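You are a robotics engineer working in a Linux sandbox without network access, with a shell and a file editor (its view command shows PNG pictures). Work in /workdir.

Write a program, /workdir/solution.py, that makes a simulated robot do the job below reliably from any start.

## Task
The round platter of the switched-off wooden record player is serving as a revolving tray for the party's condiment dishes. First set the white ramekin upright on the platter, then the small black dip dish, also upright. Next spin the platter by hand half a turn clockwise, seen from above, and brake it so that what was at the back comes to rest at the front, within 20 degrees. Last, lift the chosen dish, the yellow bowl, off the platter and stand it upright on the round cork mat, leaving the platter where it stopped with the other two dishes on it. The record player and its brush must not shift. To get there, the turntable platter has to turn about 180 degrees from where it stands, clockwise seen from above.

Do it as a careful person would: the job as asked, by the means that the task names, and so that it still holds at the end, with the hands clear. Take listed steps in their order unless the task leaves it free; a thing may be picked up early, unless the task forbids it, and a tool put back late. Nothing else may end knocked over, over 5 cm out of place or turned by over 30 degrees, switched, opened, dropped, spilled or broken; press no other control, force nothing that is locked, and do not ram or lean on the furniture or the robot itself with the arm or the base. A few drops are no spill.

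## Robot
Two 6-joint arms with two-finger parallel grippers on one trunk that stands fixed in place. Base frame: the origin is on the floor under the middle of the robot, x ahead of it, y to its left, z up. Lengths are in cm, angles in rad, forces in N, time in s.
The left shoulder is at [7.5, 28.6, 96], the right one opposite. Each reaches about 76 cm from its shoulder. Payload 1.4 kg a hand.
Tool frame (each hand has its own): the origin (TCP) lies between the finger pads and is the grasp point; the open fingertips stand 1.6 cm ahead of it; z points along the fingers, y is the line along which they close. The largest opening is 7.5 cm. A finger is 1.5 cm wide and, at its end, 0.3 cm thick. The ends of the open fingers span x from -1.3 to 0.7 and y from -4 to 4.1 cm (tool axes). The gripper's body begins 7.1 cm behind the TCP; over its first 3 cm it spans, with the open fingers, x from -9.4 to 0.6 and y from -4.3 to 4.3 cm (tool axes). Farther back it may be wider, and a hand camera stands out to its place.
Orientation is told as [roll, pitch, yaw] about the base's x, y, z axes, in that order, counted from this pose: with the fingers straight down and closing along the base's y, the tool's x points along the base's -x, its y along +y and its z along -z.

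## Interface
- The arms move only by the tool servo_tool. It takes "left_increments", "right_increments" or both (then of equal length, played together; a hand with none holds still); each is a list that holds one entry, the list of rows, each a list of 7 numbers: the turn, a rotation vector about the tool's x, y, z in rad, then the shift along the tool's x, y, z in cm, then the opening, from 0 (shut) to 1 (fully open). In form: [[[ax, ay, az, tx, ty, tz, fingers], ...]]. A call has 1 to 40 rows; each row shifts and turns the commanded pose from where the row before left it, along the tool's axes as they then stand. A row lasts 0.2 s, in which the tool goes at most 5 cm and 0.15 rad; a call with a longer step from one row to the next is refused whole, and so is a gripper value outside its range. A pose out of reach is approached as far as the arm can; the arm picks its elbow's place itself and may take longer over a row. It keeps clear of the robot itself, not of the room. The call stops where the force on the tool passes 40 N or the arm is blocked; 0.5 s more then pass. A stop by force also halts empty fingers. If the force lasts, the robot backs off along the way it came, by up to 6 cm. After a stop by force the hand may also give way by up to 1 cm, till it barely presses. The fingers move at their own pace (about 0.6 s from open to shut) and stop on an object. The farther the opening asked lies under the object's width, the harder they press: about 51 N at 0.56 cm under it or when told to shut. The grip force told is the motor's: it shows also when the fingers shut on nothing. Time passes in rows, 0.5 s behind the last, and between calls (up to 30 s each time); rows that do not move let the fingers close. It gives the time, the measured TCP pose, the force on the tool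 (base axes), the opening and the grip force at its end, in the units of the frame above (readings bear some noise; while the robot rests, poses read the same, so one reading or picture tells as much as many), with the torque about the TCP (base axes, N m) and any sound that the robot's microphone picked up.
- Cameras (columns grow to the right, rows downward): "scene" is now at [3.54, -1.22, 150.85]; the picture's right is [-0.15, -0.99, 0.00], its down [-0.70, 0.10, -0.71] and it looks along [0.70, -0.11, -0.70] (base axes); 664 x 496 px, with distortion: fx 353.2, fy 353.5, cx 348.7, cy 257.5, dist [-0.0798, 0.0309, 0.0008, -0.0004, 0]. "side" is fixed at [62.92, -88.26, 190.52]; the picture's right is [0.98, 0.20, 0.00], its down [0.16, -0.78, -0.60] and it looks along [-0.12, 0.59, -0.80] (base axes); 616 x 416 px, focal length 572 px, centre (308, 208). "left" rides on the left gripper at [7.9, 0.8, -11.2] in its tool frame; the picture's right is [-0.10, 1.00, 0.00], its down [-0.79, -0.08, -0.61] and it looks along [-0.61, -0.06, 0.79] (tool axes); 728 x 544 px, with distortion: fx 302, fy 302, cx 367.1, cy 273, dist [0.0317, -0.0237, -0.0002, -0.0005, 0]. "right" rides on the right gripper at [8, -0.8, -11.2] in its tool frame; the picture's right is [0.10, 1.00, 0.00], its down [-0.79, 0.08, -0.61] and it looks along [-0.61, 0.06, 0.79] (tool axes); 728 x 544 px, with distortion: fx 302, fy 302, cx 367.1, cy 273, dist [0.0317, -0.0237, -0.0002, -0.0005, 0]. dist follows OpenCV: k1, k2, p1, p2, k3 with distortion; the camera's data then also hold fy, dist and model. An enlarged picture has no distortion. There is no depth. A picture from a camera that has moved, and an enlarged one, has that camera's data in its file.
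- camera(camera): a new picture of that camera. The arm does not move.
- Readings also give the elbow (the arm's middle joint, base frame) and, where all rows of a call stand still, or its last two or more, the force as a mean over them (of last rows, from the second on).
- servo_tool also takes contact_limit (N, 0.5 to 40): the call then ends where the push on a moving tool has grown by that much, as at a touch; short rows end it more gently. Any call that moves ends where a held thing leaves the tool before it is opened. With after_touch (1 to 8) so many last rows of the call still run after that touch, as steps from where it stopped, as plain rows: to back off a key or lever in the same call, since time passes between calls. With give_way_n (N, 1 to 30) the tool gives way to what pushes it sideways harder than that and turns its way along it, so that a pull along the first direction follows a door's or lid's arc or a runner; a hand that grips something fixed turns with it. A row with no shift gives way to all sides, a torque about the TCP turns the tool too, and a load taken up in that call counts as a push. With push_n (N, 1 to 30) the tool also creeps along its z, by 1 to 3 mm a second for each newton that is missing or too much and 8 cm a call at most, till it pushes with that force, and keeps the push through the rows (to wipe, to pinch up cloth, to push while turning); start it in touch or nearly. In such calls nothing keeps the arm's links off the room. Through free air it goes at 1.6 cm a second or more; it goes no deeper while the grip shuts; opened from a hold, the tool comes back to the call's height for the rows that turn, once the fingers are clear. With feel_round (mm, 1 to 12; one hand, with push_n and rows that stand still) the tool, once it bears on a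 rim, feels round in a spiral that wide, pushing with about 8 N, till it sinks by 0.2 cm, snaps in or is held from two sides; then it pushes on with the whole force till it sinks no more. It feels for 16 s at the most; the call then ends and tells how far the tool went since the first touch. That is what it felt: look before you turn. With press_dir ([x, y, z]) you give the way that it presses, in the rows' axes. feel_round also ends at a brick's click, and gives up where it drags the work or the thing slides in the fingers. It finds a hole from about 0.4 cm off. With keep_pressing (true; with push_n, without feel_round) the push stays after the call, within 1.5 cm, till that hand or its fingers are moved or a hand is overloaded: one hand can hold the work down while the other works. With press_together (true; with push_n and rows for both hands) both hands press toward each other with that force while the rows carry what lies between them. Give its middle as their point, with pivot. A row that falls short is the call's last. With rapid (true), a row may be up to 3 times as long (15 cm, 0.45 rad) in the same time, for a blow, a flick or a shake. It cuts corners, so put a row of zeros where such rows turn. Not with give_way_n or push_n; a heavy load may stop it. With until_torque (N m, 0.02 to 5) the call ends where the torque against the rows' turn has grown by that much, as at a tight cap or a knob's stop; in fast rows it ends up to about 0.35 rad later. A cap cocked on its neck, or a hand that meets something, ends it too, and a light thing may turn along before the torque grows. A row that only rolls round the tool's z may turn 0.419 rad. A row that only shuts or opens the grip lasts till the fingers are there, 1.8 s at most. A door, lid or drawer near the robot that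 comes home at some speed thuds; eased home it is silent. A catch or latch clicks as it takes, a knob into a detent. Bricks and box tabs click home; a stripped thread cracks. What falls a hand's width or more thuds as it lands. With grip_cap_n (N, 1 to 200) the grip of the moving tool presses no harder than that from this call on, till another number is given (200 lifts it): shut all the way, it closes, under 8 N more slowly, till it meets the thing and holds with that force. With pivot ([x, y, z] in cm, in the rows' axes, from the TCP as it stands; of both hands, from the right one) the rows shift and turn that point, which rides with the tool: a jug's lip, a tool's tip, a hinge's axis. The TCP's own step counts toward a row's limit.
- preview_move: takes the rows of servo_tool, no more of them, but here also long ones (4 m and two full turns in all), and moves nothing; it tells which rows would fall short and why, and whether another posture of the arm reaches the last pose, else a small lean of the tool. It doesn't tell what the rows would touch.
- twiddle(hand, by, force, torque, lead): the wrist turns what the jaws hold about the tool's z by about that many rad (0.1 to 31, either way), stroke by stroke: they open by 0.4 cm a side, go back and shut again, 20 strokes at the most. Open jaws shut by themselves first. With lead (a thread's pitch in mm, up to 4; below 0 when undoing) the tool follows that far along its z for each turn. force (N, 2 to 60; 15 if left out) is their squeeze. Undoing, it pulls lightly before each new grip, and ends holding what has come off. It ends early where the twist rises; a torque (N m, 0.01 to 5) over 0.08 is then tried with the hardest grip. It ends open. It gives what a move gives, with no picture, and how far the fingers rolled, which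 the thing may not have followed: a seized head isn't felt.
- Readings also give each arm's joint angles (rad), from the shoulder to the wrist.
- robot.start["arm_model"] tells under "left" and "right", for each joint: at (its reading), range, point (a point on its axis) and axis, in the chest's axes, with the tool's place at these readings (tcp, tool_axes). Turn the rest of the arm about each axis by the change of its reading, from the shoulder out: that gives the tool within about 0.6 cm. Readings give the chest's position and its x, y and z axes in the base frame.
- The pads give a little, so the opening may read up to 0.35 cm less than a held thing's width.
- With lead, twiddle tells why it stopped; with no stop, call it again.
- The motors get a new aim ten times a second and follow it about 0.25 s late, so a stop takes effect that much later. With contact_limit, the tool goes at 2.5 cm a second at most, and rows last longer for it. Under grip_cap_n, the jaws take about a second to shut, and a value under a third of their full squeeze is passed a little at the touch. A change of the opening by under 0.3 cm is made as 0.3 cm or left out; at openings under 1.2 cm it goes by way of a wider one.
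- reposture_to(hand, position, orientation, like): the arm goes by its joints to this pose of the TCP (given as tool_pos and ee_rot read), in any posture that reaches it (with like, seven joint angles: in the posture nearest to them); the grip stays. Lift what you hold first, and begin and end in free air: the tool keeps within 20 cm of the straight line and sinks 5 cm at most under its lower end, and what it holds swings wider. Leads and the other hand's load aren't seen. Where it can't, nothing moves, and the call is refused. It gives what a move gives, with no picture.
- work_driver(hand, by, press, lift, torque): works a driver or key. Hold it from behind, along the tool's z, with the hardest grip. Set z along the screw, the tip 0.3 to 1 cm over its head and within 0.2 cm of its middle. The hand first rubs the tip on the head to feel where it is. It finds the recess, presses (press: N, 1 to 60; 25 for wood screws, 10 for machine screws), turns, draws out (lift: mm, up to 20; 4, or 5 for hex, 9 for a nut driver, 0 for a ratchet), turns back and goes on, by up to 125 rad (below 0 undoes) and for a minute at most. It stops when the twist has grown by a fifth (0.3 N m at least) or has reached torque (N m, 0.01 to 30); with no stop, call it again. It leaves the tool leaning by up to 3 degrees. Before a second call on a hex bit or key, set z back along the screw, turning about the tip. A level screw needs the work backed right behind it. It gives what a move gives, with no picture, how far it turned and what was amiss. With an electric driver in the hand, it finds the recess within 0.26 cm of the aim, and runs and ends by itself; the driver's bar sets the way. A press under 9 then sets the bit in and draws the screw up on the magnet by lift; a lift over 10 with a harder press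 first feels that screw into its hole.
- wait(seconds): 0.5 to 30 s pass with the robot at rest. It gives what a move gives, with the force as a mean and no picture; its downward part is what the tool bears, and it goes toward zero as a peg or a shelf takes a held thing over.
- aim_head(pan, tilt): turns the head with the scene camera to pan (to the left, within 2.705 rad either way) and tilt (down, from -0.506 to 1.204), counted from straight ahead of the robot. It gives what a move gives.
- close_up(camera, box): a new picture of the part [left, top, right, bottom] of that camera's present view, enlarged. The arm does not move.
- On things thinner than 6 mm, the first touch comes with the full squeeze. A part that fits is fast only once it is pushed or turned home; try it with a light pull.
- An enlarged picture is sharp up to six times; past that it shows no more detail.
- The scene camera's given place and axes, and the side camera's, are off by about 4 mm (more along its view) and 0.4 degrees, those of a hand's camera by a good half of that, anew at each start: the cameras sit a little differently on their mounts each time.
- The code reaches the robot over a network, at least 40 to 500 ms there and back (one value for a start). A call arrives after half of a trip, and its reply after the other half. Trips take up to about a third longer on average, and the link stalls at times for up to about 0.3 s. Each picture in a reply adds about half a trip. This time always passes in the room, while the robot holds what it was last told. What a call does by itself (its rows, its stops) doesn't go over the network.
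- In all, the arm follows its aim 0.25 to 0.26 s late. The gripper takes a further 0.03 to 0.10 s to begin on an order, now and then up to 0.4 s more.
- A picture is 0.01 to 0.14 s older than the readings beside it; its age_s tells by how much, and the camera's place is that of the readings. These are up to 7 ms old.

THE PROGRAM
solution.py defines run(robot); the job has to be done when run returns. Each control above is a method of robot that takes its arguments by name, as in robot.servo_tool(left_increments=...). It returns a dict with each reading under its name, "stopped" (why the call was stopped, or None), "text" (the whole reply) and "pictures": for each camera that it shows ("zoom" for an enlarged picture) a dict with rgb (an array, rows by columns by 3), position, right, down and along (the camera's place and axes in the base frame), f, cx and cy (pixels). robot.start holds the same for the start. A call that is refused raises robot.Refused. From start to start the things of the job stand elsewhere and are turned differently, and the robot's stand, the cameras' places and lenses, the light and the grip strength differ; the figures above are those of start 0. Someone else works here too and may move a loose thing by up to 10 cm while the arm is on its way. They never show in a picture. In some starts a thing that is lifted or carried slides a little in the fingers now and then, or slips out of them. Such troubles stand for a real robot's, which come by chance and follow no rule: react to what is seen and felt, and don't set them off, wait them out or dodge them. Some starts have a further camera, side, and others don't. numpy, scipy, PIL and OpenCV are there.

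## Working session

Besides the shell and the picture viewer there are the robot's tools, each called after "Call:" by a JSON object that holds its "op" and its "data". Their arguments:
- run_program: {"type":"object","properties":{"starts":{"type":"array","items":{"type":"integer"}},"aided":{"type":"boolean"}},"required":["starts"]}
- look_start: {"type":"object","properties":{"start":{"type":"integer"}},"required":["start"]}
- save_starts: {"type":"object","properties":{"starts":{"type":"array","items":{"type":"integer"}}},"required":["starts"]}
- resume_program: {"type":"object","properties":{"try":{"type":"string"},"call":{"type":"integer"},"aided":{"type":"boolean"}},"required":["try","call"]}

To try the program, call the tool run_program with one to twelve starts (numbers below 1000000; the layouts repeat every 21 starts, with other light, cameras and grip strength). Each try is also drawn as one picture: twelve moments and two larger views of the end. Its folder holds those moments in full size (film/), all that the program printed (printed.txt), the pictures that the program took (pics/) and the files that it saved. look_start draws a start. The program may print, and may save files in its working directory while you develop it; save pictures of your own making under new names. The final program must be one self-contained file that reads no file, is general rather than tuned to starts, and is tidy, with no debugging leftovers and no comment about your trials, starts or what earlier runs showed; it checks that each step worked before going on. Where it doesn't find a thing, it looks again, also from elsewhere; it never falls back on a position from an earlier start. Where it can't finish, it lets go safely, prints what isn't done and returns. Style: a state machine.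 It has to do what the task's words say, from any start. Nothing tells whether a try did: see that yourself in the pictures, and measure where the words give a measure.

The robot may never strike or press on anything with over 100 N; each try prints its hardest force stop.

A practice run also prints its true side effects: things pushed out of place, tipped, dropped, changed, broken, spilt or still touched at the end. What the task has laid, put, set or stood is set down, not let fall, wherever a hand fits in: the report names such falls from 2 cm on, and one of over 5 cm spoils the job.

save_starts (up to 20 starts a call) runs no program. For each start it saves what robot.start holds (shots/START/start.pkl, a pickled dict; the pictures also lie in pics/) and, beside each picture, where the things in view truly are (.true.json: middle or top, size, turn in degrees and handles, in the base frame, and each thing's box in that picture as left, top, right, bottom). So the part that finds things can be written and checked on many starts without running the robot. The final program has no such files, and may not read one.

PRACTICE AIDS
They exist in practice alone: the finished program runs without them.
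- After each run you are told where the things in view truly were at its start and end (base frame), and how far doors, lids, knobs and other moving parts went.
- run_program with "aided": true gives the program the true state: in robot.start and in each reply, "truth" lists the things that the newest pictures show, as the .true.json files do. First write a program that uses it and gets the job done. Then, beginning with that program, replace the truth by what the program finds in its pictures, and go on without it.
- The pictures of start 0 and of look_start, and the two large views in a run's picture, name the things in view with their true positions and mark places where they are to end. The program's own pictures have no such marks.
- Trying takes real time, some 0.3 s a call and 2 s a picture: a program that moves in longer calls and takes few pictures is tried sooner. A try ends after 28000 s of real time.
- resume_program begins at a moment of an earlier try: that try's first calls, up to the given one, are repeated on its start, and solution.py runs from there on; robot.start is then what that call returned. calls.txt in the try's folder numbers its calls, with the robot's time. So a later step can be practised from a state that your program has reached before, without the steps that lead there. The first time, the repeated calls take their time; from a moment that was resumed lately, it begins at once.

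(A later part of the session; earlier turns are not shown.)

```bash
cd /workdir && cat src/c_plan.py src/d_arm.py
```

```text
# ---------------------------------------------------------------- planning

SECOND_LEG = 4.0        # the price of setting a dish down on the way
RISING_POSES = 3        # with which a transit begins


@dataclass
class Pinch:
    """A hold on a dish's wall: the tool's pose in the dish's frame, at the rim's +x point."""
    position: np.ndarray
    axes: np.ndarray
    outward: np.ndarray     # the way along the wall out of the dish
    slant: float
    side: int

    def tool_pose(self, foot, angle):
        spin = about_z(angle)
        return foot + spin @ self.position, spin @ self.axes

    def dish_pose(self, position, axes):
        frame = axes @ self.axes.T
        return position - frame @ self.position, frame

    def bite(self, dish):
        """How far under the rim the fingers reach."""
        return dish.height - placed(FINGER_CORNERS, self.position, self.axes)[:, 2].min()


def make_pinch(dish, side, slant):
    """The fingers straddle the wall and are slanted along it, which lengthens the arm's reach."""
    down = -np.array([np.sin(dish.flare), 0.0, np.cos(dish.flare)])
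    closing = side * np.array([np.cos(dish.flare), 0.0, -np.sin(dish.flare)])
    back = np.cross(closing, down)
    axes = np.c_[back, closing, down] @ turn([0.0, -slant, 0.0])
    bite = min(dish.bite, 1.1 * dish.radius / np.tan(slant))
    behind = bite * np.tan(slant)
    ahead = 1.3 * np.cos(slant) + max(0.0, (bite - 1.3 * np.sin(slant)) * np.tan(0.72 - slant))
    bulge = (ahead + behind) ** 2 / (8 * dish.radius)
    rim = np.array([dish.radius - dish.inset - bulge / 2, 0.0, dish.height])
    tip = rim + bite * down + back * (ahead - behind) / 2
    return Pinch(tip - axes @ FINGERTIP, axes, -down, slant, side)


def all_pinches(dish):
    return [make_pinch(dish, side, slant) for side in (-1, 1) for slant in np.radians([12, 22, 32, 40, 47, 53, 58, 63])]


@dataclass
class Leg:
    """One arm takes a dish and sets it down."""
    hand: str
    pinch: Pinch
    start: np.ndarray
    take_angle: float
    goal: np.ndarray
    put_angle: float

    def undone(self):
        return replace(self, goal=self.start, put_angle=self.take_angle)


def pinch_costs(scene, base, dish, pinch, feet):
    """For each place of the dish: the cost of the best way to hold it there, and its angle."""
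    angles = np.radians(np.arange(0.0, 360.0, 7.5))
    position, axes = pinch.tool_pose(feet[:, None, :], angles)
    axes = np.broadcast_to(axes, position.shape + (3,))
    cost = (arm_strain(base, position, axes) + arm_strain(base, position + 3.0 * UP, axes)) / 2
    able = np.isfinite(cost)
    if able.any():
        position, axes = position[able], axes[able]
        fingers = room_for(scene, finger_balls(dish.jaws), position, axes, table=False, platter=False, mat=False)
        body = room_for(scene, BODY_BALLS, position, axes)
        cost[able] += crowding(fingers, 0.2, 1.8) + crowding(body, 0.7, 3.0)
    return cost.min(1), angles[cost.argmin(1)]


def leg_table(scene, bases, dish, starts, goals):
    """The cheapest leg for each pair of a start and a goal, as costs and a function that gives the leg."""
    scene = scene.without(dish)
    options, tables = [], []
    for hand, base in bases.items():
        for pinch in all_pinches(dish):
            take_cost, take_angle = pinch_costs(scene, base, dish, pinch, starts)
            if not np.isfinite(take_cost).any():
                continue
            put_cost, put_angle = pinch_costs(scene, base, dish, pinch, goals)
            hidden_from_head = pinch.side * base[1] < 0
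            tables.append(take_cost[:, None] + put_cost + ((pinch.slant - 0.45) / 0.5) ** 2 + 2.0 * hidden_from_head)
            options.append((hand, pinch, take_angle, put_angle))
    tables = np.array(tables + [np.full((len(starts), len(goals)), np.inf)])

    def leg(start, goal):
        best = tables[:, start, goal].argmin()
        hand, pinch, take_angle, put_angle = options[best]
        return Leg(hand, pinch, starts[start], take_angle[start], goals[goal], put_angle[goal])

    return tables.min(0), leg


def free_spots(scene, dish, spots, price, least, plenty, **supports):
    """Those spots where the dish has room, with their prices."""
    room = room_for(scene.without(dish), dish_balls(dish), spots, np.eye(3), **supports)
    price = price + crowding(room, least, plenty)
    return spots[np.isfinite(price)], price[np.isfinite(price)]


def platter_spots(scene, dish):
    border, angle = (grid.ravel() for grid in np.meshgrid([1.0, 1.6, 2.4], np.radians(np.arange(0, 360, 8))))
    spots = scene.platter + (PLATTER_RADIUS - dish.radius - border)[:, None] * heading(angle)
    return free_spots(scene, dish, spots, (2.4 - border) ** 2 * 0.6, 1.0, 2.6, platter=False, table=False)


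def mat_spots(scene, dish):
    offset, angle = (grid.ravel() for grid in np.meshgrid([0.0, 1.5, 3.0, 4.2], np.radians(np.arange(0, 360, 30))))
    spots = scene.mat + offset[:, None] * heading(angle)
    return free_spots(scene, dish, spots, (offset / 2.0) ** 2, 0.5, 2.0, mat=False, table=False)


def table_spots(scene, dish):
    """Places beside the record player where one hand can leave a dish for the other."""
    inset, y = (grid.ravel() for grid in np.meshgrid([2.5, 3.5, 5.0, 7.0, 10.0], np.arange(-31.0, -50.0, -1.25)))
    spots = scene.from_player(np.c_[TOP_EDGE + dish.foot + inset, y, np.full(len(y), -PLATTER_HEIGHT)])
    return free_spots(scene, dish, spots, crowding(inset, 1.5, 5.0), 1.0, 2.5, table=False)


def goal_spots(scene, dish):
    return (mat_spots if dish == BOWL else platter_spots)(scene, dish)


def routes(scene, bases, dish, goals):
    """For each goal the cost of bringing the dish there, and a function that gives the first leg."""
    start = scene.dishes[dish][None]
    direct, direct_leg = leg_table(scene, bases, dish, start, goals)
    stops, stop_price = table_spots(scene, dish)
    if not len(stops):
        return direct[0], lambda goal: direct_leg(0, goal)
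    first, first_leg = leg_table(scene, bases, dish, start, stops)
    second, _ = leg_table(scene, bases, dish, stops, goals)
    relayed = (first[0] + stop_price + SECOND_LEG)[:, None] + second

    def leg(goal):
        if direct[0, goal] <= relayed[:, goal].min():
            return direct_leg(0, goal)
        return first_leg(0, relayed[:, goal].argmin())

    return np.minimum(direct[0], relayed.min(0)), leg


def plan_leg(scene, bases, dish):
    """The next leg of the dish's way to where the job wants it, or None."""
    goals, price = goal_spots(scene, dish)
    if not len(goals):
        return None
    cost, leg = routes(scene, bases, dish, goals)
    cost = cost + price
    if dish == RAMEKIN and DIP_DISH in scene.dishes:
        cost = cost + np.minimum(cost_for_dip_dish(scene.without(RAMEKIN), bases, goals), 50.0)
    return leg(cost.argmin()) if np.isfinite(cost.min()) else None


def cost_for_dip_dish(scene, bases, taken):
    """What it will cost to bring the dip dish, for each place that the ramekin may take."""
    goals, price = platter_spots(scene, DIP_DISH)
    cost, _ = routes(scene, bases, DIP_DISH, goals)
    between = goals[None] - taken[:, None]
    gap = flat_length(between) - RAMEKIN.radius - DIP_DISH.radius
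    past_the_ramekin = between[..., 1] > 0
    return np.min(cost + price + crowding(gap, 1.4, 3.0) + 3.0 * past_the_ramekin, axis=1)


def redirect(scene, base, dish, leg):
    """For a dish in the hand: its leg if that is still good, else one to where it belongs, to the table or back."""
    choices = goal_spots(scene, dish), table_spots(scene, dish)
    if any(np.any(length(spots - leg.goal) < 0.1) for spots, _ in choices):
        return leg
    for spots, price in choices:
        cost, angles = pinch_costs(scene, base, dish, leg.pinch, spots)
        if np.isfinite(cost).any():
            best = np.argmin(cost + price)
            return replace(leg, goal=spots[best], put_angle=angles[best])
    return leg.undone()


def arc_between(base, start, end, count=13):
    """Poses from start to end, swung round the arm's base."""
    share = np.linspace(0.0, 1.0, count)
    first, last = start[0] - base, end[0] - base
    sweep = wrap(bearing(last) - bearing(first))
    radius = flat_length(first) + share * (flat_length(last) - flat_length(first))
    height = first[2] + share * (last[2] - first[2])
    position = base + radius[:, None] * heading(bearing(first) + share * sweep) + height[:, None] * UP
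    rest = turn_of(about_z(-sweep) @ end[1] @ start[1].T)
    return position, about_z(share * sweep) @ turn(share[:, None] * rest) @ start[1]


def raised_clear(scene, position, axes, balls, room):
    """The pose, raised till the balls have that much room, by 6 cm at most."""
    places = position + np.arange(0.0, 6.5, 0.5)[:, None] * UP
    return places[np.argmax(np.minimum(room_for(scene, balls, places, axes), room))], axes


def plan_transit(scene, base, start, end, balls):
    """Poses that lead up from start, across with room to spare, and down to end; or None."""
    best_cost, best = np.inf, None
    for level in np.arange(min(start[0][2], end[0][2]), scene.platter[2] + 24.0, 1.5):
        for pull_in in (0.0, 2.5, 5.0, 9.0):
            corners = []
            for position, axes in (start, end):
                rise = max(level - position[2], 0.0)
                inward = min(pull_in, rise) * (flat_length(position - base) > 55.0)
                corners.append((position + rise * UP - inward * heading(bearing(position - base)), axes))
            parts = [arc_between(base, start, corners[0], RISING_POSES + 1), arc_between(base, *corners, 25),
                     arc_between(base, corners[1], end, 4)]
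            position, axes = (np.concatenate(part) for part in zip(*parts))
            strain = arm_strain(base, position, axes)
            room = room_for(scene, balls, position, axes)
            from_ends = np.minimum(length(position - start[0]), length(position - end[0]))
            wanted = np.minimum(3.0, np.minimum(room[0] + 0.2 * length(position - start[0]),
                                                room[-1] + 0.2 * length(position - end[0])))
            lack = np.max(wanted - room)
            if lack > 1.6 or not np.isfinite(strain[from_ends > 1.5]).all():
                continue
            way = length(np.diff(position, axis=0)).sum()
            cost = 8.0 * lack + 0.15 * way + 0.4 * pull_in + np.minimum(strain, 6.0).mean()
            if cost < best_cost:
                best_cost, best = cost, list(zip(position, axes))[1:]
    return best


def fingertip_pose(base, tip, slant, skew):
    """The tool pose that puts the corner of the shut fingers at tip, pointing away from the base."""
    axes = about_z(bearing(tip - base) + skew) @ turn([0.0, -slant, 0.0]) @ FINGERS_DOWN
    return tip - axes @ FINGERTIP, axes


@dataclass
class Stroke:
    """A fingertip on the platter takes it along an arc."""
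    hand: str
    radius: float
    start: float
    sweep: float        # counter-clockwise
    slant: float
    skew: float

    def poses(self, scene, base):
        angles = self.start + np.linspace(0.0, self.sweep, 40)
        return list(zip(*fingertip_pose(base, scene.platter + self.radius * heading(angles), self.slant, self.skew)))


def plan_stroke(scene, bases, sweep):
    """The stroke that best trades the share of the sweep it does against narrow gaps and strain; or None."""
    steps = int(np.ceil(abs(sweep) / 0.2))
    turned = np.linspace(0.0, sweep, steps + 1)
    scenes = [scene.turned(angle) for angle in turned]
    left_over = np.abs(sweep - turned)
    unfinished = np.where(left_over > 1e-6, 2.0 + 1.5 * np.maximum(left_over - 1.0, 0), 0.0)
    unfinished[np.abs(turned) < min(0.5, abs(sweep)) - 1e-6] = np.inf
    starts = np.radians(np.arange(0.0, 360.0, 6.0))
    best_cost, best = np.inf, None
    for (hand, base), radius, slant, skew in product(bases.items(), (7.5, 9.5, 11.5), (0.2, 0.45, 0.7), (-0.6, 0.0, 0.6)):
        cost = np.full((steps + 1, len(starts)), np.inf)
        alive = np.arange(len(starts))
        for step, angle in enumerate(turned):
            position, axes = fingertip_pose(base, scene.platter + radius * heading(starts[alive] + angle), slant, skew)
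            cost[step, alive] = (
                arm_strain(base, position, axes)
                + crowding(room_for(scenes[step], finger_balls(0.0), position, axes, platter=False, plinth=False), 1.2, 3.0)
                + crowding(room_for(scenes[step], BODY_BALLS, position, axes), 1.5, 3.5))
            alive = alive[np.isfinite(cost[step, alive])]
            if not len(alive):
                break
        cost = np.maximum.accumulate(cost) + unfinished[:, None] + ((radius - 11.0) / 3.0) ** 2 + abs(slant - 0.35)
        step, start = np.unravel_index(cost.argmin(), cost.shape)
        if cost[step, start] < best_cost:
            best_cost, best = cost[step, start], Stroke(hand, radius, starts[start], turned[step], slant, skew)
    return best


# ---------------------------------------------------------------- moving

ROW_TIME, MOST_ROWS, TURN_SPEED = 0.2, 40, 0.45
STIFFNESS = np.array([8000.0, 8000.0, 8000.0, 1000.0, 1000.0, 1000.0])     # of the joints, N cm per rad
SLACK = np.array([0.003, 0.0025, 0.006, 0.0055, 0.004, 0.004])              # rad by which friction holds them back
SLACK_PER_CM = np.array([0.0, 0.0002, 0.0, 0.0, 0.0, 0.0])                  # more for each cm of reach


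class Trouble(Exception):
    """A step did not work."""


def timed(poses, speed):
    """The first pose, then one for each row along the poses, easing in and out."""
    position, axes = np.array([p for p, _ in poses]), np.array([a for _, a in poses])
    steps, turns = np.diff(position, axis=0), turn_of(np.swapaxes(axes[:-1], 1, 2) @ axes[1:])
    clock = np.r_[0.0, np.cumsum(np.maximum(length(steps) / speed, length(turns) / TURN_SPEED) + 1e-6)]
    count = max(int(np.ceil(clock[-1] / ROW_TIME)), 2)
    pace = np.r_[0.0, np.convolve(np.ones(count), np.ones(min(count, 4)))]
    along = np.interp(np.cumsum(pace) / pace.sum() * clock[-1], clock, np.arange(len(clock)))
    index = np.minimum(along.astype(int), len(steps) - 1)
    share = (along - index)[:, None]
    return position[index] + share * steps[index], axes[index] @ turn(share * turns[index])


class Arm:
    """One arm.

    Its poses are the readings, corrected by what the cameras showed of their error.  Its joints are
    soft, so each is commanded beyond its aim: by its slack in the way in which it moves, and by what
    it gives under the load.
    """

    def __init__(self, robot, hand):
        self.robot, self.hand, self.reading = robot, hand, robot.start
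        joints = np.array(robot.start["arm_model"][hand]["point"]) + robot.start["chest position"]
        self.base = np.array([joints[0, 0], joints[0, 1], joints[1, 2]])
        self.shift, self.twist = np.zeros(3), np.eye(3)
        self.lead = np.zeros(6)     # from -1 to 1: the share of each joint's slack that is taken up
        self.load = 0.0             # N that the hand bears; under 0 it presses down
        self.jaws = self.opening
        aside = np.sign(self.base[1]) * 0.7
        self.rest_pose = self.base + 25.0 * heading(aside) + 3.0 * UP, about_z(aside) @ FINGERS_DOWN

    @property
    def opening(self):
        return self.reading[f"{self.hand}_opening"]

    @property
    def gripping(self):
        return self.jaws == 0.0 and self.opening > 0.08

    @property
    def balls(self):
        return np.vstack([finger_balls(max(self.jaws, self.opening)), BODY_BALLS])

    @property
    def read_pose(self):
        axes = Rotation.from_euler("xyz", self.reading[f"{self.hand}_ee_rot"]).as_matrix() @ FINGERS_DOWN
        return np.array(self.reading[f"{self.hand}_tool_pos"]), axes

    @property
    def pose(self):
        position, axes = self.read_pose
        return position + self.shift, self.twist @ axes

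    def levers(self, angles):
        """How far the tool rises for each rad of each joint."""
        moved = tool_pose(self.base, angles[..., None, :] + 1e-4 * np.eye(6))[0][..., 2]
        return (moved - tool_pose(self.base, angles)[0][..., 2:]) / 1e-4

    @property
    def give(self):
        """How far the tool sinks for each N that it bears."""
        return np.sum(self.levers(joint_angles(self.base, *self.read_pose)) ** 2 / STIFFNESS)

    def send(self, moves):
        fingers = float(np.clip(self.jaws / FULL_OPENING, 0.0, 1.0))
        rows = [[*map(float, move), fingers] for move in moves]
        self.reading = self.robot.servo_tool(**{f"{self.hand}_increments": [rows]})
        if self.reading["stopped"]:
            self.lead, self.load = np.zeros(6), 0.0
            raise Trouble(self.reading["stopped"])

    def drive(self, angles, leads, loads):
        """One row for each step along the joint angles, leads and loads; their first are the present ones."""
        levers = self.levers(angles)
        beyond = leads * (SLACK + SLACK_PER_CM * np.abs(levers)) + loads[:, None] * levers / STIFFNESS
        position, axes = tool_pose(self.base, angles + beyond)
        backward = np.swapaxes(axes[:-1], 1, 2)
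        moves = np.c_[turn_of(backward @ axes[1:]), (backward @ np.diff(position, axis=0)[..., None])[..., 0]]
        self.lead, self.load = leads[-1], loads[-1]
        for first in range(0, len(moves), MOST_ROWS):
            self.send(moves[first:first + MOST_ROWS])

    def hold_still(self, rows):
        self.send(np.zeros((rows, 6)))

    def set_jaws(self, opening):
        self.jaws = opening
        self.hold_still(2)

    def move(self, path, speed=15.0):
        """Go through the poses of path."""
        position, axes = timed([self.pose, *path], speed)
        angles = joint_angles(self.base, position - self.shift, self.twist.T @ axes)
        leads = [self.lead]
        for change in np.diff(angles, axis=0):
            leads.append(np.clip(leads[-1] + np.clip(change / 0.0015, -1, 1), -1, 1))
        self.drive(np.vstack([angles[0], angles]), np.vstack([leads, leads[-1]]), np.full(len(leads) + 1, self.load))

    def settle(self, position, axes, speed, tolerance):
        """Go straight to a pose, and make up for what is left over."""
        for _ in range(3):
            at, frame = self.pose
            if length(position - at) < tolerance and length(turn_of(frame.T @ axes)) < 0.035:
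                return
            self.move([(position, axes)], speed)
        if length(position - self.pose[0]) > tolerance + 1.2:
            raise Trouble(f"the {self.hand} hand does not get to its place")

    def way_to(self, scene, end, balls):
        path = plan_transit(scene, self.base, self.pose, end, balls)
        if path is None:
            raise Trouble(f"no free way for the {self.hand} arm")
        return path

    def travel(self, scene, end):
        self.move(self.way_to(scene, end, self.balls))

    def rise(self, height):
        position, axes = self.pose
        self.move([(position + height * UP, axes)], 6.0)

    def bear(self, load, rows=2):
        """Pull up or press down with that force, which drags nothing aside.  Gives how far the hand rose."""
        before = self.read_pose
        angles = joint_angles(self.base, *before)
        levers = self.levers(angles)
        lead = np.clip(self.lead + np.sign(load - self.load) * levers / 3.0, -1, 1)
        self.drive(angles, np.linspace(self.lead, lead, rows + 1), np.linspace(self.load, load, rows + 1))
        risen = self.read_pose[0][2] - before[0][2]
        self.load -= risen / self.give
        return risen

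    def relax(self):
        """Neither pull nor press."""
        self.drive(joint_angles(self.base, *self.read_pose), np.linspace(self.lead, 0.0, 3), np.linspace(self.load, 0.0, 3))

    def lift_off(self, weight):
        """Take up a weight, which may be none, and leave the surface."""
        risen = self.bear(weight + 0.9 / self.give, 4)
        for _ in range(6):
            if risen > 0.8:
                self.load = weight
                return
            risen += self.bear(self.load + 0.55 / self.give)
        raise Trouble(f"the {self.hand} hand does not come up")

    def touch_down(self, position, axes, push):
        """Sink onto what should be met at that pose, till the hand presses on it with push."""
        weight, push = self.load, max(push, 0.35 / self.give)
        for _ in range(16):
            self.bear(max(self.load - 0.9 / self.give, -push - 0.2 / self.give))
            height = self.pose[0][2]
            if self.load < -push:
                return
            if height < position[2] - 3.0:
                break
            if self.load > weight - 0.25 / self.give:
                self.load = weight
                self.move([(np.r_[position[:2], height], axes)], 3.0)
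        raise Trouble(f"nothing was felt under the {self.hand} hand")

    def look(self):
        return Edges(self.robot.camera(camera=self.hand)["pictures"][self.hand])

    def calibrate(self, edges, shape, spread, lean, swivel=0.0, least=LIKELY):
        """Learn the readings' error from where the hand's picture shows a shape of the scene."""
        believed, read = self.pose[0], self.read_pose[0]
        sighting = fit_shape(edges, posed(shape, -believed), read, spread, lean, swivel, self.twist.T)
        shift = believed + (read - sighting.position) @ sighting.axes - read
        if sighting.support < least or length(shift) > 4.0 or flat_length(shift - self.shift) > 2.5 * spread:
            return False
        self.shift, self.twist = shift, sighting.axes.T
        return True
```

```bash
cd /workdir && cat src/e_job.py dev/hook.py dev/tex.py dev/ed.py dev/lib.py dev/brief.py
```

```text
# ---------------------------------------------------------------- the job

HALF_TURN = np.radians(-178.0)
TURN_TOLERANCE, DRIFT_TOLERANCE = np.radians(5.0), np.radians(13.0)     # while spinning, and afterwards
FINGER_PUSH = 2.2                                                       # N on the platter
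MOST_TROUBLES, MOST_ROUNDS, MOST_LOOKS, MOST_ALARMS = 12, 36, 3, 5


class State(Enum):
    FIND_PLAYER = auto()
    SURVEY = auto()
    CHOOSE = auto()
    APPROACH = auto()
    GRASP = auto()
    LIFT = auto()
    HOIST = auto()
    CARRY = auto()
    SET_DOWN = auto()
    LET_GO = auto()
    TOUCH_PLATTER = auto()
    SPIN = auto()
    BRAKE = auto()
    WITHDRAW = auto()
    RECOVER = auto()
    GIVE_UP = auto()
    REPORT = auto()
    DONE = auto()


class Job:
    """The state machine: each state is the method of its name, which gives the next state."""

    def __init__(self, robot):
        self.robot, self.eyes = robot, Eyes(robot)
        self.arms = {hand: Arm(robot, hand) for hand in ("left", "right")}
        self.bases = {hand: arm.base for hand, arm in self.arms.items()}
        self.scene = self.surveyed = None   # as it is believed to be now, and as the last survey showed it
        self.platter_angle = 0.0            # counter-clockwise, from the start to the last survey
        self.expected_turn = 0.0            # since the last survey
        self.spun = False
        self.arm = None                     # the one that is out
        self.dish = self.leg = self.stroke = None
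        self.hold = None                    # the Pinch with which the dish is held now
        self.set_by_hand = set()
        self.troubles = self.rounds = self.vain_looks = self.alarms = 0

    def run(self):
        state = State.FIND_PLAYER
        while state is not State.DONE:
            try:
                state = getattr(self, state.name.lower())()
            except (Trouble, self.robot.Refused) as trouble:
                print(f"{state.name}: {trouble}")
                self.troubles += 1
                state = State.RECOVER if self.troubles < MOST_TROUBLES + 4 else State.GIVE_UP

    # -- looking

    def viewpoints(self, pan):
        """Aims the head in turn at pan and beside it, and gives the name of each camera to try."""
        for aside, tilt in ((0.0, 0.88), (-0.45, 0.8), (0.45, 0.95)):
            self.eyes.aim(pan + aside, tilt)
            yield "scene"
        if "side" in self.robot.start["pictures"]:
            yield "side"

    def find_player(self):
        for arm in self.arms.values():
            arm.move([arm.rest_pose])
        for camera in self.viewpoints(0.0):
            self.scene = self.surveyed = self.eyes.find_player(camera)
            if self.scene:
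                return State.SURVEY
        return State.REPORT

    @property
    def pan(self):
        return bearing(self.scene.from_player([0.0, -25.0, 0.0]))

    def survey(self):
        scene = Scene(self.scene.platter, self.scene.yaw)
        for camera in self.viewpoints(self.pan):
            seen = self.eyes.find_things(camera, self.scene, DISHES)
            scene = replace(scene, mat=seen.mat if scene.mat is None else scene.mat,
                            dishes={**seen.dishes, **scene.dishes}, leans={**seen.leans, **scene.leans})
            if scene.mat is not None and len(scene.dishes) == len(DISHES):
                break
        self.platter_angle += platter_turn(self.surveyed, scene, self.expected_turn)
        self.scene, self.surveyed, self.expected_turn = scene, scene, 0.0
        return State.CHOOSE

    def something_moved(self):
        """Look past the arm; take note of things that were moved while it was on its way.

        The arm can mislead this look, so after too many alarms only the hand's camera is trusted.
        """
        if self.alarms >= MOST_ALARMS:
            return False
        scene = self.scene
        standing = [dish for dish in DISHES if dish in scene.dishes]
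        seen = self.eyes.find_things(next(self.viewpoints(self.pan)), scene, standing)
        moved = {dish: foot for dish, foot in seen.dishes.items() if flat_length(foot - scene.dishes[dish]) > 1.0}
        mat_moved = seen.mat is not None and scene.mat is not None and flat_length(seen.mat - scene.mat) > 1.0
        self.scene = replace(scene, dishes={**scene.dishes, **moved}, mat=seen.mat if mat_moved else scene.mat)
        if mat_moved or moved:
            print("Something has been moved.")
            self.alarms += 1
        return mat_moved or bool(moved)

    def served(self, dish):
        there = self.surveyed.on_mat if dish == BOWL else self.surveyed.on_platter
        return dish in self.set_by_hand and there(dish) and lean_of(self.surveyed.leans[dish]) < UPRIGHT

    def choose(self):
        self.rounds += 1
        if self.troubles >= MOST_TROUBLES or self.rounds > MOST_ROUNDS:
            return State.REPORT
        self.dish = next((dish for dish in (RAMEKIN, DIP_DISH, BOWL) if not self.served(dish)), None)
        if self.dish in (BOWL, None):
            self.spun = abs(HALF_TURN - self.platter_angle) < (DRIFT_TOLERANCE if self.spun else TURN_TOLERANCE)
            if not self.spun:
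                return State.TOUCH_PLATTER
        if self.dish is None:
            return State.REPORT
        if self.dish not in self.scene.dishes:
            return self.look_again(f"The {self.dish.name} is not to be seen standing anywhere.")
        if self.dish == BOWL and self.scene.mat is None:
            return self.look_again("The cork mat is not to be seen.")
        self.leg = plan_leg(self.scene, self.bases, self.dish)
        if self.leg is None:
            return self.look_again(f"No hand can take the {self.dish.name} and bring it on.")
        self.vain_looks = 0
        return State.APPROACH

    def look_again(self, why):
        print(why)
        self.vain_looks += 1
        return State.SURVEY if self.vain_looks < MOST_LOOKS else State.REPORT

    # -- moving a dish

    def take_pose(self):
        """The tool's pose on the dish's wall, and the way along the wall out of the dish."""
        frame = levelling(self.scene.leans[self.dish]).T @ about_z(self.leg.take_angle)
        pinch = self.leg.pinch
        return self.leg.start + frame @ pinch.position, frame @ pinch.axes, frame @ pinch.outward

    def approach(self):
        arm = self.arm = self.arms[self.leg.hand]
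        dish = self.dish
        position, axes, outward = self.take_pose()
        arm.jaws = dish.jaws
        hover = position + 3.0 * outward + 3.0 * UP - 2.5 * axes[:, 2]
        arm.travel(self.scene, raised_clear(self.scene, hover, axes, arm.balls, 3.5))
        edges = arm.look()
        if self.something_moved():
            return State.WITHDRAW
        shape = posed(dish_shape(dish), self.leg.start, levelling(self.scene.leans[dish]).T)
        if not arm.calibrate(edges, shape, 1.5, 0.06):
            raise Trouble(f"the {dish.name} is not where it was")
        arm.settle(position + (dish.bite + 1.3) * outward, axes, 7.0, 0.5)
        if not arm.calibrate(arm.look(), shape, 0.4, 0.02):
            raise Trouble(f"the {dish.name} is not under the fingers")
        return State.GRASP

    def grasp(self):
        arm, dish = self.arm, self.dish
        position, axes, outward = self.take_pose()
        self.surveyed = self.surveyed.without(dish)
        self.set_by_hand.discard(dish)
        arm.move([(position + (dish.bite + 0.3) * outward, axes), (position, axes)], 3.0)
        arm.settle(position, axes, 3.0, 0.35)
        arm.set_jaws(0.0)
        if not arm.gripping or arm.opening > 1.6:
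            raise Trouble(f"the fingers did not shut on the wall of the {dish.name}")
        self.hold, self.scene = self.leg.pinch, self.scene.without(dish)
        return State.LIFT

    def lift(self):
        arm = self.arm
        position, axes = self.hold.tool_pose(self.leg.start, self.leg.take_angle)
        arm.lift_off(self.dish.weight)
        arm.move([(position + 2.8 * UP, axes)], 4.0)
        return State.HOIST if self.hold_is_safe() else State.SET_DOWN

    def hoist(self):
        """Up to the height at which the dish will pass over other things."""
        self.arm.move(self.way_to_goal()[:RISING_POSES], 9.0)
        self.hold_is_safe()
        return State.CARRY

    def hold_is_safe(self):
        """If it is not, the leg is turned back."""
        if self.held_well(self.arm.look()):
            return True
        print(f"The {self.dish.name} has slid in the fingers; it is set down and taken anew.")
        self.leg = self.leg.undone()
        return False

    def held_well(self, edges):
        """See how the dish lies in the fingers now."""
        arm, dish, hold = self.arm, self.dish, self.hold
        if not arm.gripping:
            raise Trouble(f"the {dish.name} is no longer in the fingers")
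        position, axes = arm.read_pose
        frame, shape = axes @ hold.axes.T, posed(dish_shape(dish), -hold.position)
        found = best_of((fit_shape(edges, shape, position - slid * UP, 0.5, lean, axes=frame)
                         for slid, lean in ((0.0, 0.08), (1.0, 0.12), (2.0, 0.12), (3.0, 0.12), (1.0, 0.3))), SEEN)
        if found is None:
            return False
        self.hold = replace(hold, position=hold.position + (position - found.position) @ found.axes,
                            axes=found.axes.T @ axes)
        return self.hold.bite(dish) > 0.9 and lean_of(arm.twist @ found.axes[:, 2]) < 0.22

    def way_to_goal(self):
        balls = dish_balls(self.dish)
        balls[:, :3] = (balls[:, :3] - self.hold.position) @ self.hold.axes
        position, axes = self.hold.tool_pose(self.leg.goal, self.leg.put_angle)
        return self.arm.way_to(self.scene, (position + 3.8 * UP, axes), np.vstack([balls, self.arm.balls]))

    def carry(self):
        arm = self.arm
        arm.move(self.way_to_goal(), 11.0)
        edges = arm.look()
        self.held_well(edges)
        if self.something_moved():
            self.leg = redirect(self.scene, arm.base, self.dish, self.leg)
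            return State.CARRY
        arm.calibrate(edges, landmarks(self.scene, edges.picture), 1.0, 0.04, 0.04, 0.3)
        return State.SET_DOWN

    def set_down(self):
        arm = self.arm
        position, axes = self.hold.tool_pose(self.leg.goal, self.leg.put_angle)
        height = arm.pose[0][2] - position[2]
        if height > 0.5:
            arm.move([(position + 0.7 * height * UP, axes), (position + 0.35 * UP, axes)], 3.0)
        arm.touch_down(position, axes, 0.4)
        return State.LET_GO

    def let_go(self):
        arm, dish, hold = self.arm, self.dish, self.hold
        arm.relax()
        position, axes = arm.pose
        foot, frame = hold.dish_pose(position, axes)
        self.hold, self.scene = None, self.scene.with_dish(dish, foot)
        arm.set_jaws(dish.jaws - 0.4)
        self.set_by_hand.add(dish)
        clear = position + (dish.bite + 0.5) * frame @ hold.outward
        arm.move([(clear, axes), (clear + 3.0 * UP, axes)], 4.0)
        return State.WITHDRAW

    # -- turning the platter

    def touch_platter(self):
        self.stroke = plan_stroke(self.scene, self.bases, HALF_TURN - self.platter_angle)
        if self.stroke is None:
            raise Trouble("no free place on the platter for a fingertip")
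        arm = self.arm = self.arms[self.stroke.hand]
        position, axes = self.stroke.poses(self.scene, arm.base)[0]
        arm.jaws = 0.0
        arm.travel(self.scene, (position + 7.5 * UP, axes))
        edges = arm.look()
        if not arm.calibrate(edges, landmarks(self.scene, edges.picture), 1.3, 0.06, 0.05, 0.3):
            raise Trouble("the hand does not see the platter as expected")
        arm.move([(position + 5.0 * UP, axes), (position + 0.4 * UP, axes)], 4.0)
        arm.touch_down(position, axes, FINGER_PUSH)
        if arm.pose[0][2] > position[2] + 1.5:
            raise Trouble("the fingertip met something above the platter")
        return State.SPIN

    def spin(self):
        arm, scene = self.arm, self.scene
        position, axes = arm.pose
        spoke = position + axes @ FINGERTIP - scene.platter
        poses = replace(self.stroke, radius=flat_length(spoke), start=bearing(spoke)).poses(scene, arm.base)
        self.expected_turn = self.stroke.sweep
        arm.move([(at + spoke * UP, frame) for at, frame in poses[1:]], 4.5)
        self.scene = scene.turned(self.stroke.sweep)
        return State.BRAKE

    def brake(self):
        """The fingertip stays on the platter till that is at rest, then leaves it straight up."""
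        self.arm.hold_still(3)
        self.arm.lift_off(0.0)
        self.arm.rise(6.0)
        return State.WITHDRAW

    # -- ending a step

    def withdraw(self):
        self.arm.travel(self.scene, self.arm.rest_pose)
        self.arm = None
        return State.SURVEY

    def recover(self):
        """Put back what the hand holds, or free the empty hand."""
        arm = self.arm
        if arm is None:
            return State.SURVEY if self.scene else State.FIND_PLAYER
        arm.hold_still(1)
        if self.hold is not None and arm.gripping:
            self.leg = self.leg.undone()
            arm.lift_off(self.dish.weight)
            return State.CARRY
        if arm.gripping:
            arm.set_jaws(min(arm.opening + 1.5, FULL_OPENING))
        self.hold = None
        arm.lift_off(0.0)
        arm.rise(np.clip(self.scene.platter[2] + 10.0 - arm.pose[0][2], 1.0, 6.0))
        return State.WITHDRAW

    def give_up(self):
        """Lower what the hand holds onto what is under it, let go and draw back, as far as the arm still can."""
        steps = [self.withdraw] if self.arm else []
        if self.hold is not None:
            foot, frame = self.hold.dish_pose(*self.arm.pose)
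            self.leg = replace(self.leg, goal=np.r_[foot[:2], self.scene.level_at(foot)], put_angle=bearing(frame[:, 0]))
            steps = [self.set_down, self.let_go, self.withdraw]
        for step in steps:
            with suppress(Trouble, self.robot.Refused):
                step()
        return State.REPORT

    def report(self):
        if self.scene is None:
            print("Not done: the record player was not found, and nothing was moved.")
            return State.DONE
        degrees = -np.degrees(self.platter_angle)
        checks = [(self.served(RAMEKIN), "the ramekin does not stand on the platter"),
                  (self.served(DIP_DISH), "the dip dish does not stand on the platter"),
                  (abs(degrees - 180.0) < 20.0, f"the platter has turned {degrees:.0f} of 180 degrees"),
                  (self.served(BOWL), "the yellow bowl does not stand on the cork mat"),
                  (self.arm is None, "a hand is not clear")]
        missing = [text for good, text in checks if not good]
        print(f"Not done: {'; '.join(missing)}." if missing else f"Done; the platter has turned {degrees:.0f} degrees.")
        return State.DONE


def platter_turn(before, after, expected):
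    """How far the platter turned between two surveys, by the dishes that rode on it.

    A dish that someone has moved would mislead, so the turn counts that agrees best with the
    others and with what was expected.
    """
    turns = []
    for dish in DISHES:
        if before.on_platter(dish) and after.on_platter(dish):
            old, new = before.dishes[dish] - before.platter, after.dishes[dish] - after.platter
            if abs(flat_length(new) - flat_length(old)) < 0.8 and flat_length(new) > 3.0:
                turns.append(expected + wrap(bearing(new) - bearing(old) - expected))
    turns = np.array(turns)
    agreeing = np.abs(turns[:, None] - turns) < 0.09
    trusted = (agreeing.sum(1) > 1) | ((np.abs(turns - expected) < 0.35) & (agreeing.sum() == len(turns)))
    return float(np.mean(turns[trusted])) if trusted.any() else expected


def run(robot):
    Job(robot).run()


# ======== development hook (not part of the final program)
import pickle as _pk, time as _tm, traceback as _tb
np.set_printoptions(precision=2,suppress=True,linewidth=200,sign=' ')
_RAW=[];_LOG=[];_FITS=[];_PICS=[];_T=[0]
def _log(*a): _LOG.append('%6.1f '%_T[0]+' '.join(str(x) for x in a))
_print=print
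def print(*a): _log('PRINT',*a);_print(*a)
_fit=fit_shape
def fit_shape(edges,shape,position,spread,lean=0.,swivel=0.,axes=np.eye(3)):
    r=_fit(edges,shape,position,spread,lean,swivel,axes);pic=edges.picture
    k=[i for i,p in enumerate(_PICS) if p is pic]
    if not k: _PICS.append(pic);k=[len(_PICS)-1]
    who='<'.join(f.name for f in _tb.extract_stack()[::-1][1:6] if not f.name.startswith(('_','<','run')))
    _FITS.append(dict(pic=k[0],who=who,t=_T[0],support=r.support,fit=posed(shape,r.position,r.axes)(pic['position']),guess=posed(shape,position,axes)(pic['position']),args=(position,spread,lean,swivel,axes),position=r.position,axes=r.axes))
    if 'search' not in who and 'find_player' not in who: _log('   fit#%d'%(len(_FITS)-1),who,'sup %.2f'%r.support,'d',r.position-position,'rot',np.degrees(turn_of(r.axes@axes.T)))
    return r
def _wrap(cls,name,after):
    f=getattr(cls,name)
    def _g(self,*a,**k):
        try: r=f(self,*a,**k)
        except Trouble:
            if name=='send': after(self,'STOP',*a,**k)
            raise
        after(self,r,*a,**k);return r
    setattr(cls,name,_g)
def _sent(s,r,moves,**k):
    _T[0]=s.reading['time_s']
    _RAW.append(dict(hand=s.hand,moves=np.array(moves),stack=[f.name for f in _tb.extract_stack() if not f.name.startswith(('_','<','run'))],reading={k:v for k,v in s.reading.items() if k!='pictures'},opts=k))
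    extra=[l for l in s.reading['text'].split('\n') if not l.startswith(('time_s','left','right','chest','head'))]
    _log('      ',s.hand[0],'rows',len(moves),s.pose[0],'Fz',s.reading[s.hand+'_wrist_force'][2],'open',s.opening,s.reading[s.hand+'_finger_force'],extra or '')
_wrap(Arm,'send',_sent)
def _fol(s,r,path,*a,**k): _LOG[-1]+=' err %s %.1f'%(s.pose[0]-path[-1][0],np.degrees(length(turn_of(s.pose[1].T@path[-1][1]))))
_wrap(Arm,'move',_fol)
def _bear(s,r,load,*a): _LOG[-1]+=' bear %.2f rose %.2f load %.2f'%(load,r,s.load)
_wrap(Arm,'bear',_bear)
_wrap(Job,'held_well',lambda s,r,e:_log('   HOLD',r,'bite %.2f'%s.hold.bite(s.dish)))
_CAL=[]
def _cal(s,r,*a,**k):
    _log('   CAL',s.hand,r,'shift',s.shift,'twist',np.degrees(turn_of(s.twist)));_CAL.append((s.hand,r,s.reading[s.hand+'_joint angles'],s.read_pose,s.shift,s.twist,len(_FITS)-1))
_wrap(Arm,'calibrate',_cal)
_SC=[]
def _sv(s,r):
    _SC.append(dict(t=_T[0],platter=s.scene.platter,yaw=s.scene.yaw,mat=s.scene.mat,dishes={d.name:v for d,v in s.scene.dishes.items()},npic=len(_PICS)))
    _log('SCENE',s.scene.platter,'yaw %.1f'%np.degrees(s.scene.yaw),'mat',s.scene.mat,*['%s %s %.0f;'%(d.name.split()[-1],v,np.degrees(lean_of(s.scene.leans[d]))) for d,v in s.scene.dishes.items()],'angle %.1f'%np.degrees(s.platter_angle))
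_wrap(Job,'survey',_sv)
for _s in State:
    if hasattr(Job,_s.name.lower()): _wrap(Job,_s.name.lower(),lambda s,r:_log('->',r.name))
_pl=plan_leg
def plan_leg(scene,bases,dish,*a,**k):
    l=_pl(scene,bases,dish,*a,**k)
    if l: _log('LEG',dish.name,l.hand,'cost 0 side %d slant %.0f take %.0f put %.0f'%(l.pinch.side,np.degrees(l.pinch.slant),np.degrees(l.take_angle),np.degrees(l.put_angle)),l.goal)
    return l
_ps=plan_stroke
def plan_stroke(*a):
    l=_ps(*a)
    if l: _log('STROKE',l.hand,l.radius,np.degrees([l.start,l.sweep,l.slant,l.skew]))
    return l
_run=run
def run(robot):
    try: _run(robot)
    except Exception:
        _log(_tb.format_exc());raise
    finally:
        open('log.txt','w').write('\n'.join(_LOG)+'\n')
        _pk.dump(dict(fits=_FITS,pics=_PICS,cal=_CAL,scenes=_SC,raw=_RAW,start={k:v for k,v in robot.start.items() if k!='pictures'}),open('out.pkl','wb'))
exec(open('/workdir/dev/lib.py').read())
CACHE='/tmp/tex.pkl'
if not os.path.exists(CACHE):
    A=[]
    for r in sorted(glob.glob('runs/02*/out.pkl')):
        try: o=pickle.load(open(r,'rb'));sc=o['scenes']
        except Exception: continue
        ang=[float(l.split()[-1]) for l in open(r.replace('out.pkl','log.txt')) if 'SCENE' in l]
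        A.append((r.split('/')[1],[(o['pics'][s['npic']-1],s,a) for s,a in zip(sc,ang)]))
    pickle.dump(A,open(CACHE,'wb'))
A=pickle.load(open(CACHE,'rb'))
S1,S2,M=map(float,sys.argv[1:4])
def grain(pic,s):
    g=s['platter']+level_grid(*[np.linspace(-13,13,131)]*2,0.)
    eye=pic['position'];r=flat_length(g-s['platter']);bare=(r<13)&(r>1.5)
    for d in DISHES:
        f=s['dishes'].get(d.name)
        for h in (0,d.height): bare&=flat_length(g-on_level(eye,f+h*UP,s['platter'][2]))>d.radius+M
    uv=project(pic,g);im=np.log(cv2.remap(cv2.GaussianBlur(pic['rgb'].mean(-1).astype(np.float32),(0,0),1),uv,None,cv2.INTER_LINEAR)+5)
    w=bare.astype(np.float32)
    bl=lambda sg:cv2.GaussianBlur(im*w,(0,0),sg)/(cv2.GaussianBlur(w,(0,0),sg)+1e-6)
    x=(bl(S1)-bl(S2))*w
    e=cv2.GaussianBlur(x*x,(0,0),2.5);u=np.percentile(e[bare],35);return np.clip(x/np.sqrt(u)/2/(1+(e/u/float(os.environ.get('Q',3)))**2),-1,1)
ims=[];E=[];Z=[]
for name,L in A:
    G=[grain(p,s) for p,s,a in L];out=[]
    rot=np.array([cv2.warpAffine(G[0],cv2.getRotationMatrix2D((65,65),k,1),(131,131)) for k in range(360)])
    for g,(p,s,a) in list(zip(G,L))[1:]:
        c=np.tensordot(rot,g,2)/np.sqrt(np.tensordot(rot**2,1.*(g!=0),2)*np.tensordot(1.*(rot!=0),g*g,2));k=c.argmax()
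        e=(k-a+180)%360-180;sec=np.roll(c,-k)[15:-15].max();E.append(e);Z.append(c[k]-sec)
        out.append('%+.0f(%.2f/%.2f)'%(e,c[k],sec))
    if len(sys.argv)>4: print(name,*out)
    ims+=[cv2.resize(np.uint8(128+120*g),None,fx=2,fy=2) for g in (G[0],G[-2])]
print(len(E),'bad',np.sum(np.abs(E)>6),'margin',np.percentile(Z,[0,10,50]))
grid(ims[:12],6)
def sub(f,*pairs):
    s=open('/workdir/src/'+f).read()
    for a,b in zip(pairs[::2],pairs[1::2]):
        assert s.count(a)==1,(f,a,s.count(a))
        s=s.replace(a,b)
    open('/workdir/src/'+f,'w').write(s)
import pickle,sys,time,glob,json,os
exec(''.join(open('/workdir/src/'+f).read() for f in sorted(os.listdir('/workdir/src')) if f.endswith('.py')))
np.set_printoptions(precision=2,suppress=True,linewidth=200,sign=' ')
D={'ramekin':RAMEKIN,'dip dish':DIP_DISH,'olive bowl':BOWL}
def tfoot(T,n): return np.array([*T[n]['centre'][:2],T[n]['centre'][2]-D[n].height/2])
def draw(pic,outlines,size=(440,330),crop=True,text=''):
    im=pic['rgb'][...,::-1].copy();U=[project(pic,o[0]) for o in outlines]
    x0,y0,s=0,0,size[0]/im.shape[1]
    if crop:
        u=np.clip(np.vstack(U[:1]),0,im.shape[1::-1]);lo,hi=u.min(0),u.max(0);w=max(hi[0]-lo[0],(hi[1]-lo[1])*4/3,10)*1.3;s=size[0]/w;x0=(lo[0]+hi[0])/2-w/2;y0=(lo[1]+hi[1])/2-w*3/8
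    im=cv2.warpAffine(im,np.array([[s,0,-x0*s],[0,s,-y0*s]],float),size)
    for u,c in zip(U,[(0,0,255),(0,255,0),(255,0,0),(255,0,255),(0,255,255)]):
        for x,y in u:
            if abs(x)<1e4 and abs(y)<1e4: cv2.circle(im,(int((x-x0)*s*8),int((y-y0)*s*8)),9,c,-1,cv2.LINE_AA,3)
    cv2.putText(im,text,(3,13),0,.42,(0,0,0),3);cv2.putText(im,text,(3,13),0,.42,(0,255,255),1)
    return im
def grid(ims,cols=4,out='/tmp/s.png'):
    ims=list(ims)
    while len(ims)%cols: ims.append(0*ims[0])
    cv2.imwrite(out,np.vstack([np.hstack(ims[i:i+cols]) for i in range(0,len(ims),cols)]))
import sys,glob,re
for pat in sys.argv[1:]:
  for d in sorted(glob.glob('/workdir/runs/%s*'%pat),key=lambda d:int(d.split('start')[-1])):
    try: L=open(d+'/log.txt').read().split('\n')
    except Exception: continue
    o=[]
    for l in L:
        w=l.split()
        if len(w)<2: continue
        if w[1]=='LEG':
            m=re.search(r'(\w+) (left|right) cost 0 side (\S+) slant (\d+)',l);o.append('\n   %s:%s%s%s'%(m[1],m[2][0].upper(),'+' if m[3]=='1' else '-',m[4]))
        if w[1]=='STROKE': o.append('S%s(%s)'%(w[2][0].upper(),l.split('[')[1].split()[1].split('.')[0]))
        if w[1]=='HOLD': o.append('h'+w[-1][:3]+('' if w[2]=='True' else '!'))
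        if w[1]=='CAL' and w[3]=='False': o.append('CALFAIL')
        if w[1]=='SCENE': o.append('<%.0f>'%float(w[-1]))
        if w[1]=='PRINT': o.append('"%s %s"'%(w[0],' '.join(w[2:])[:75]))
    print(d.split('/')[-1],' '.join(o).replace('\n  ',''))
```

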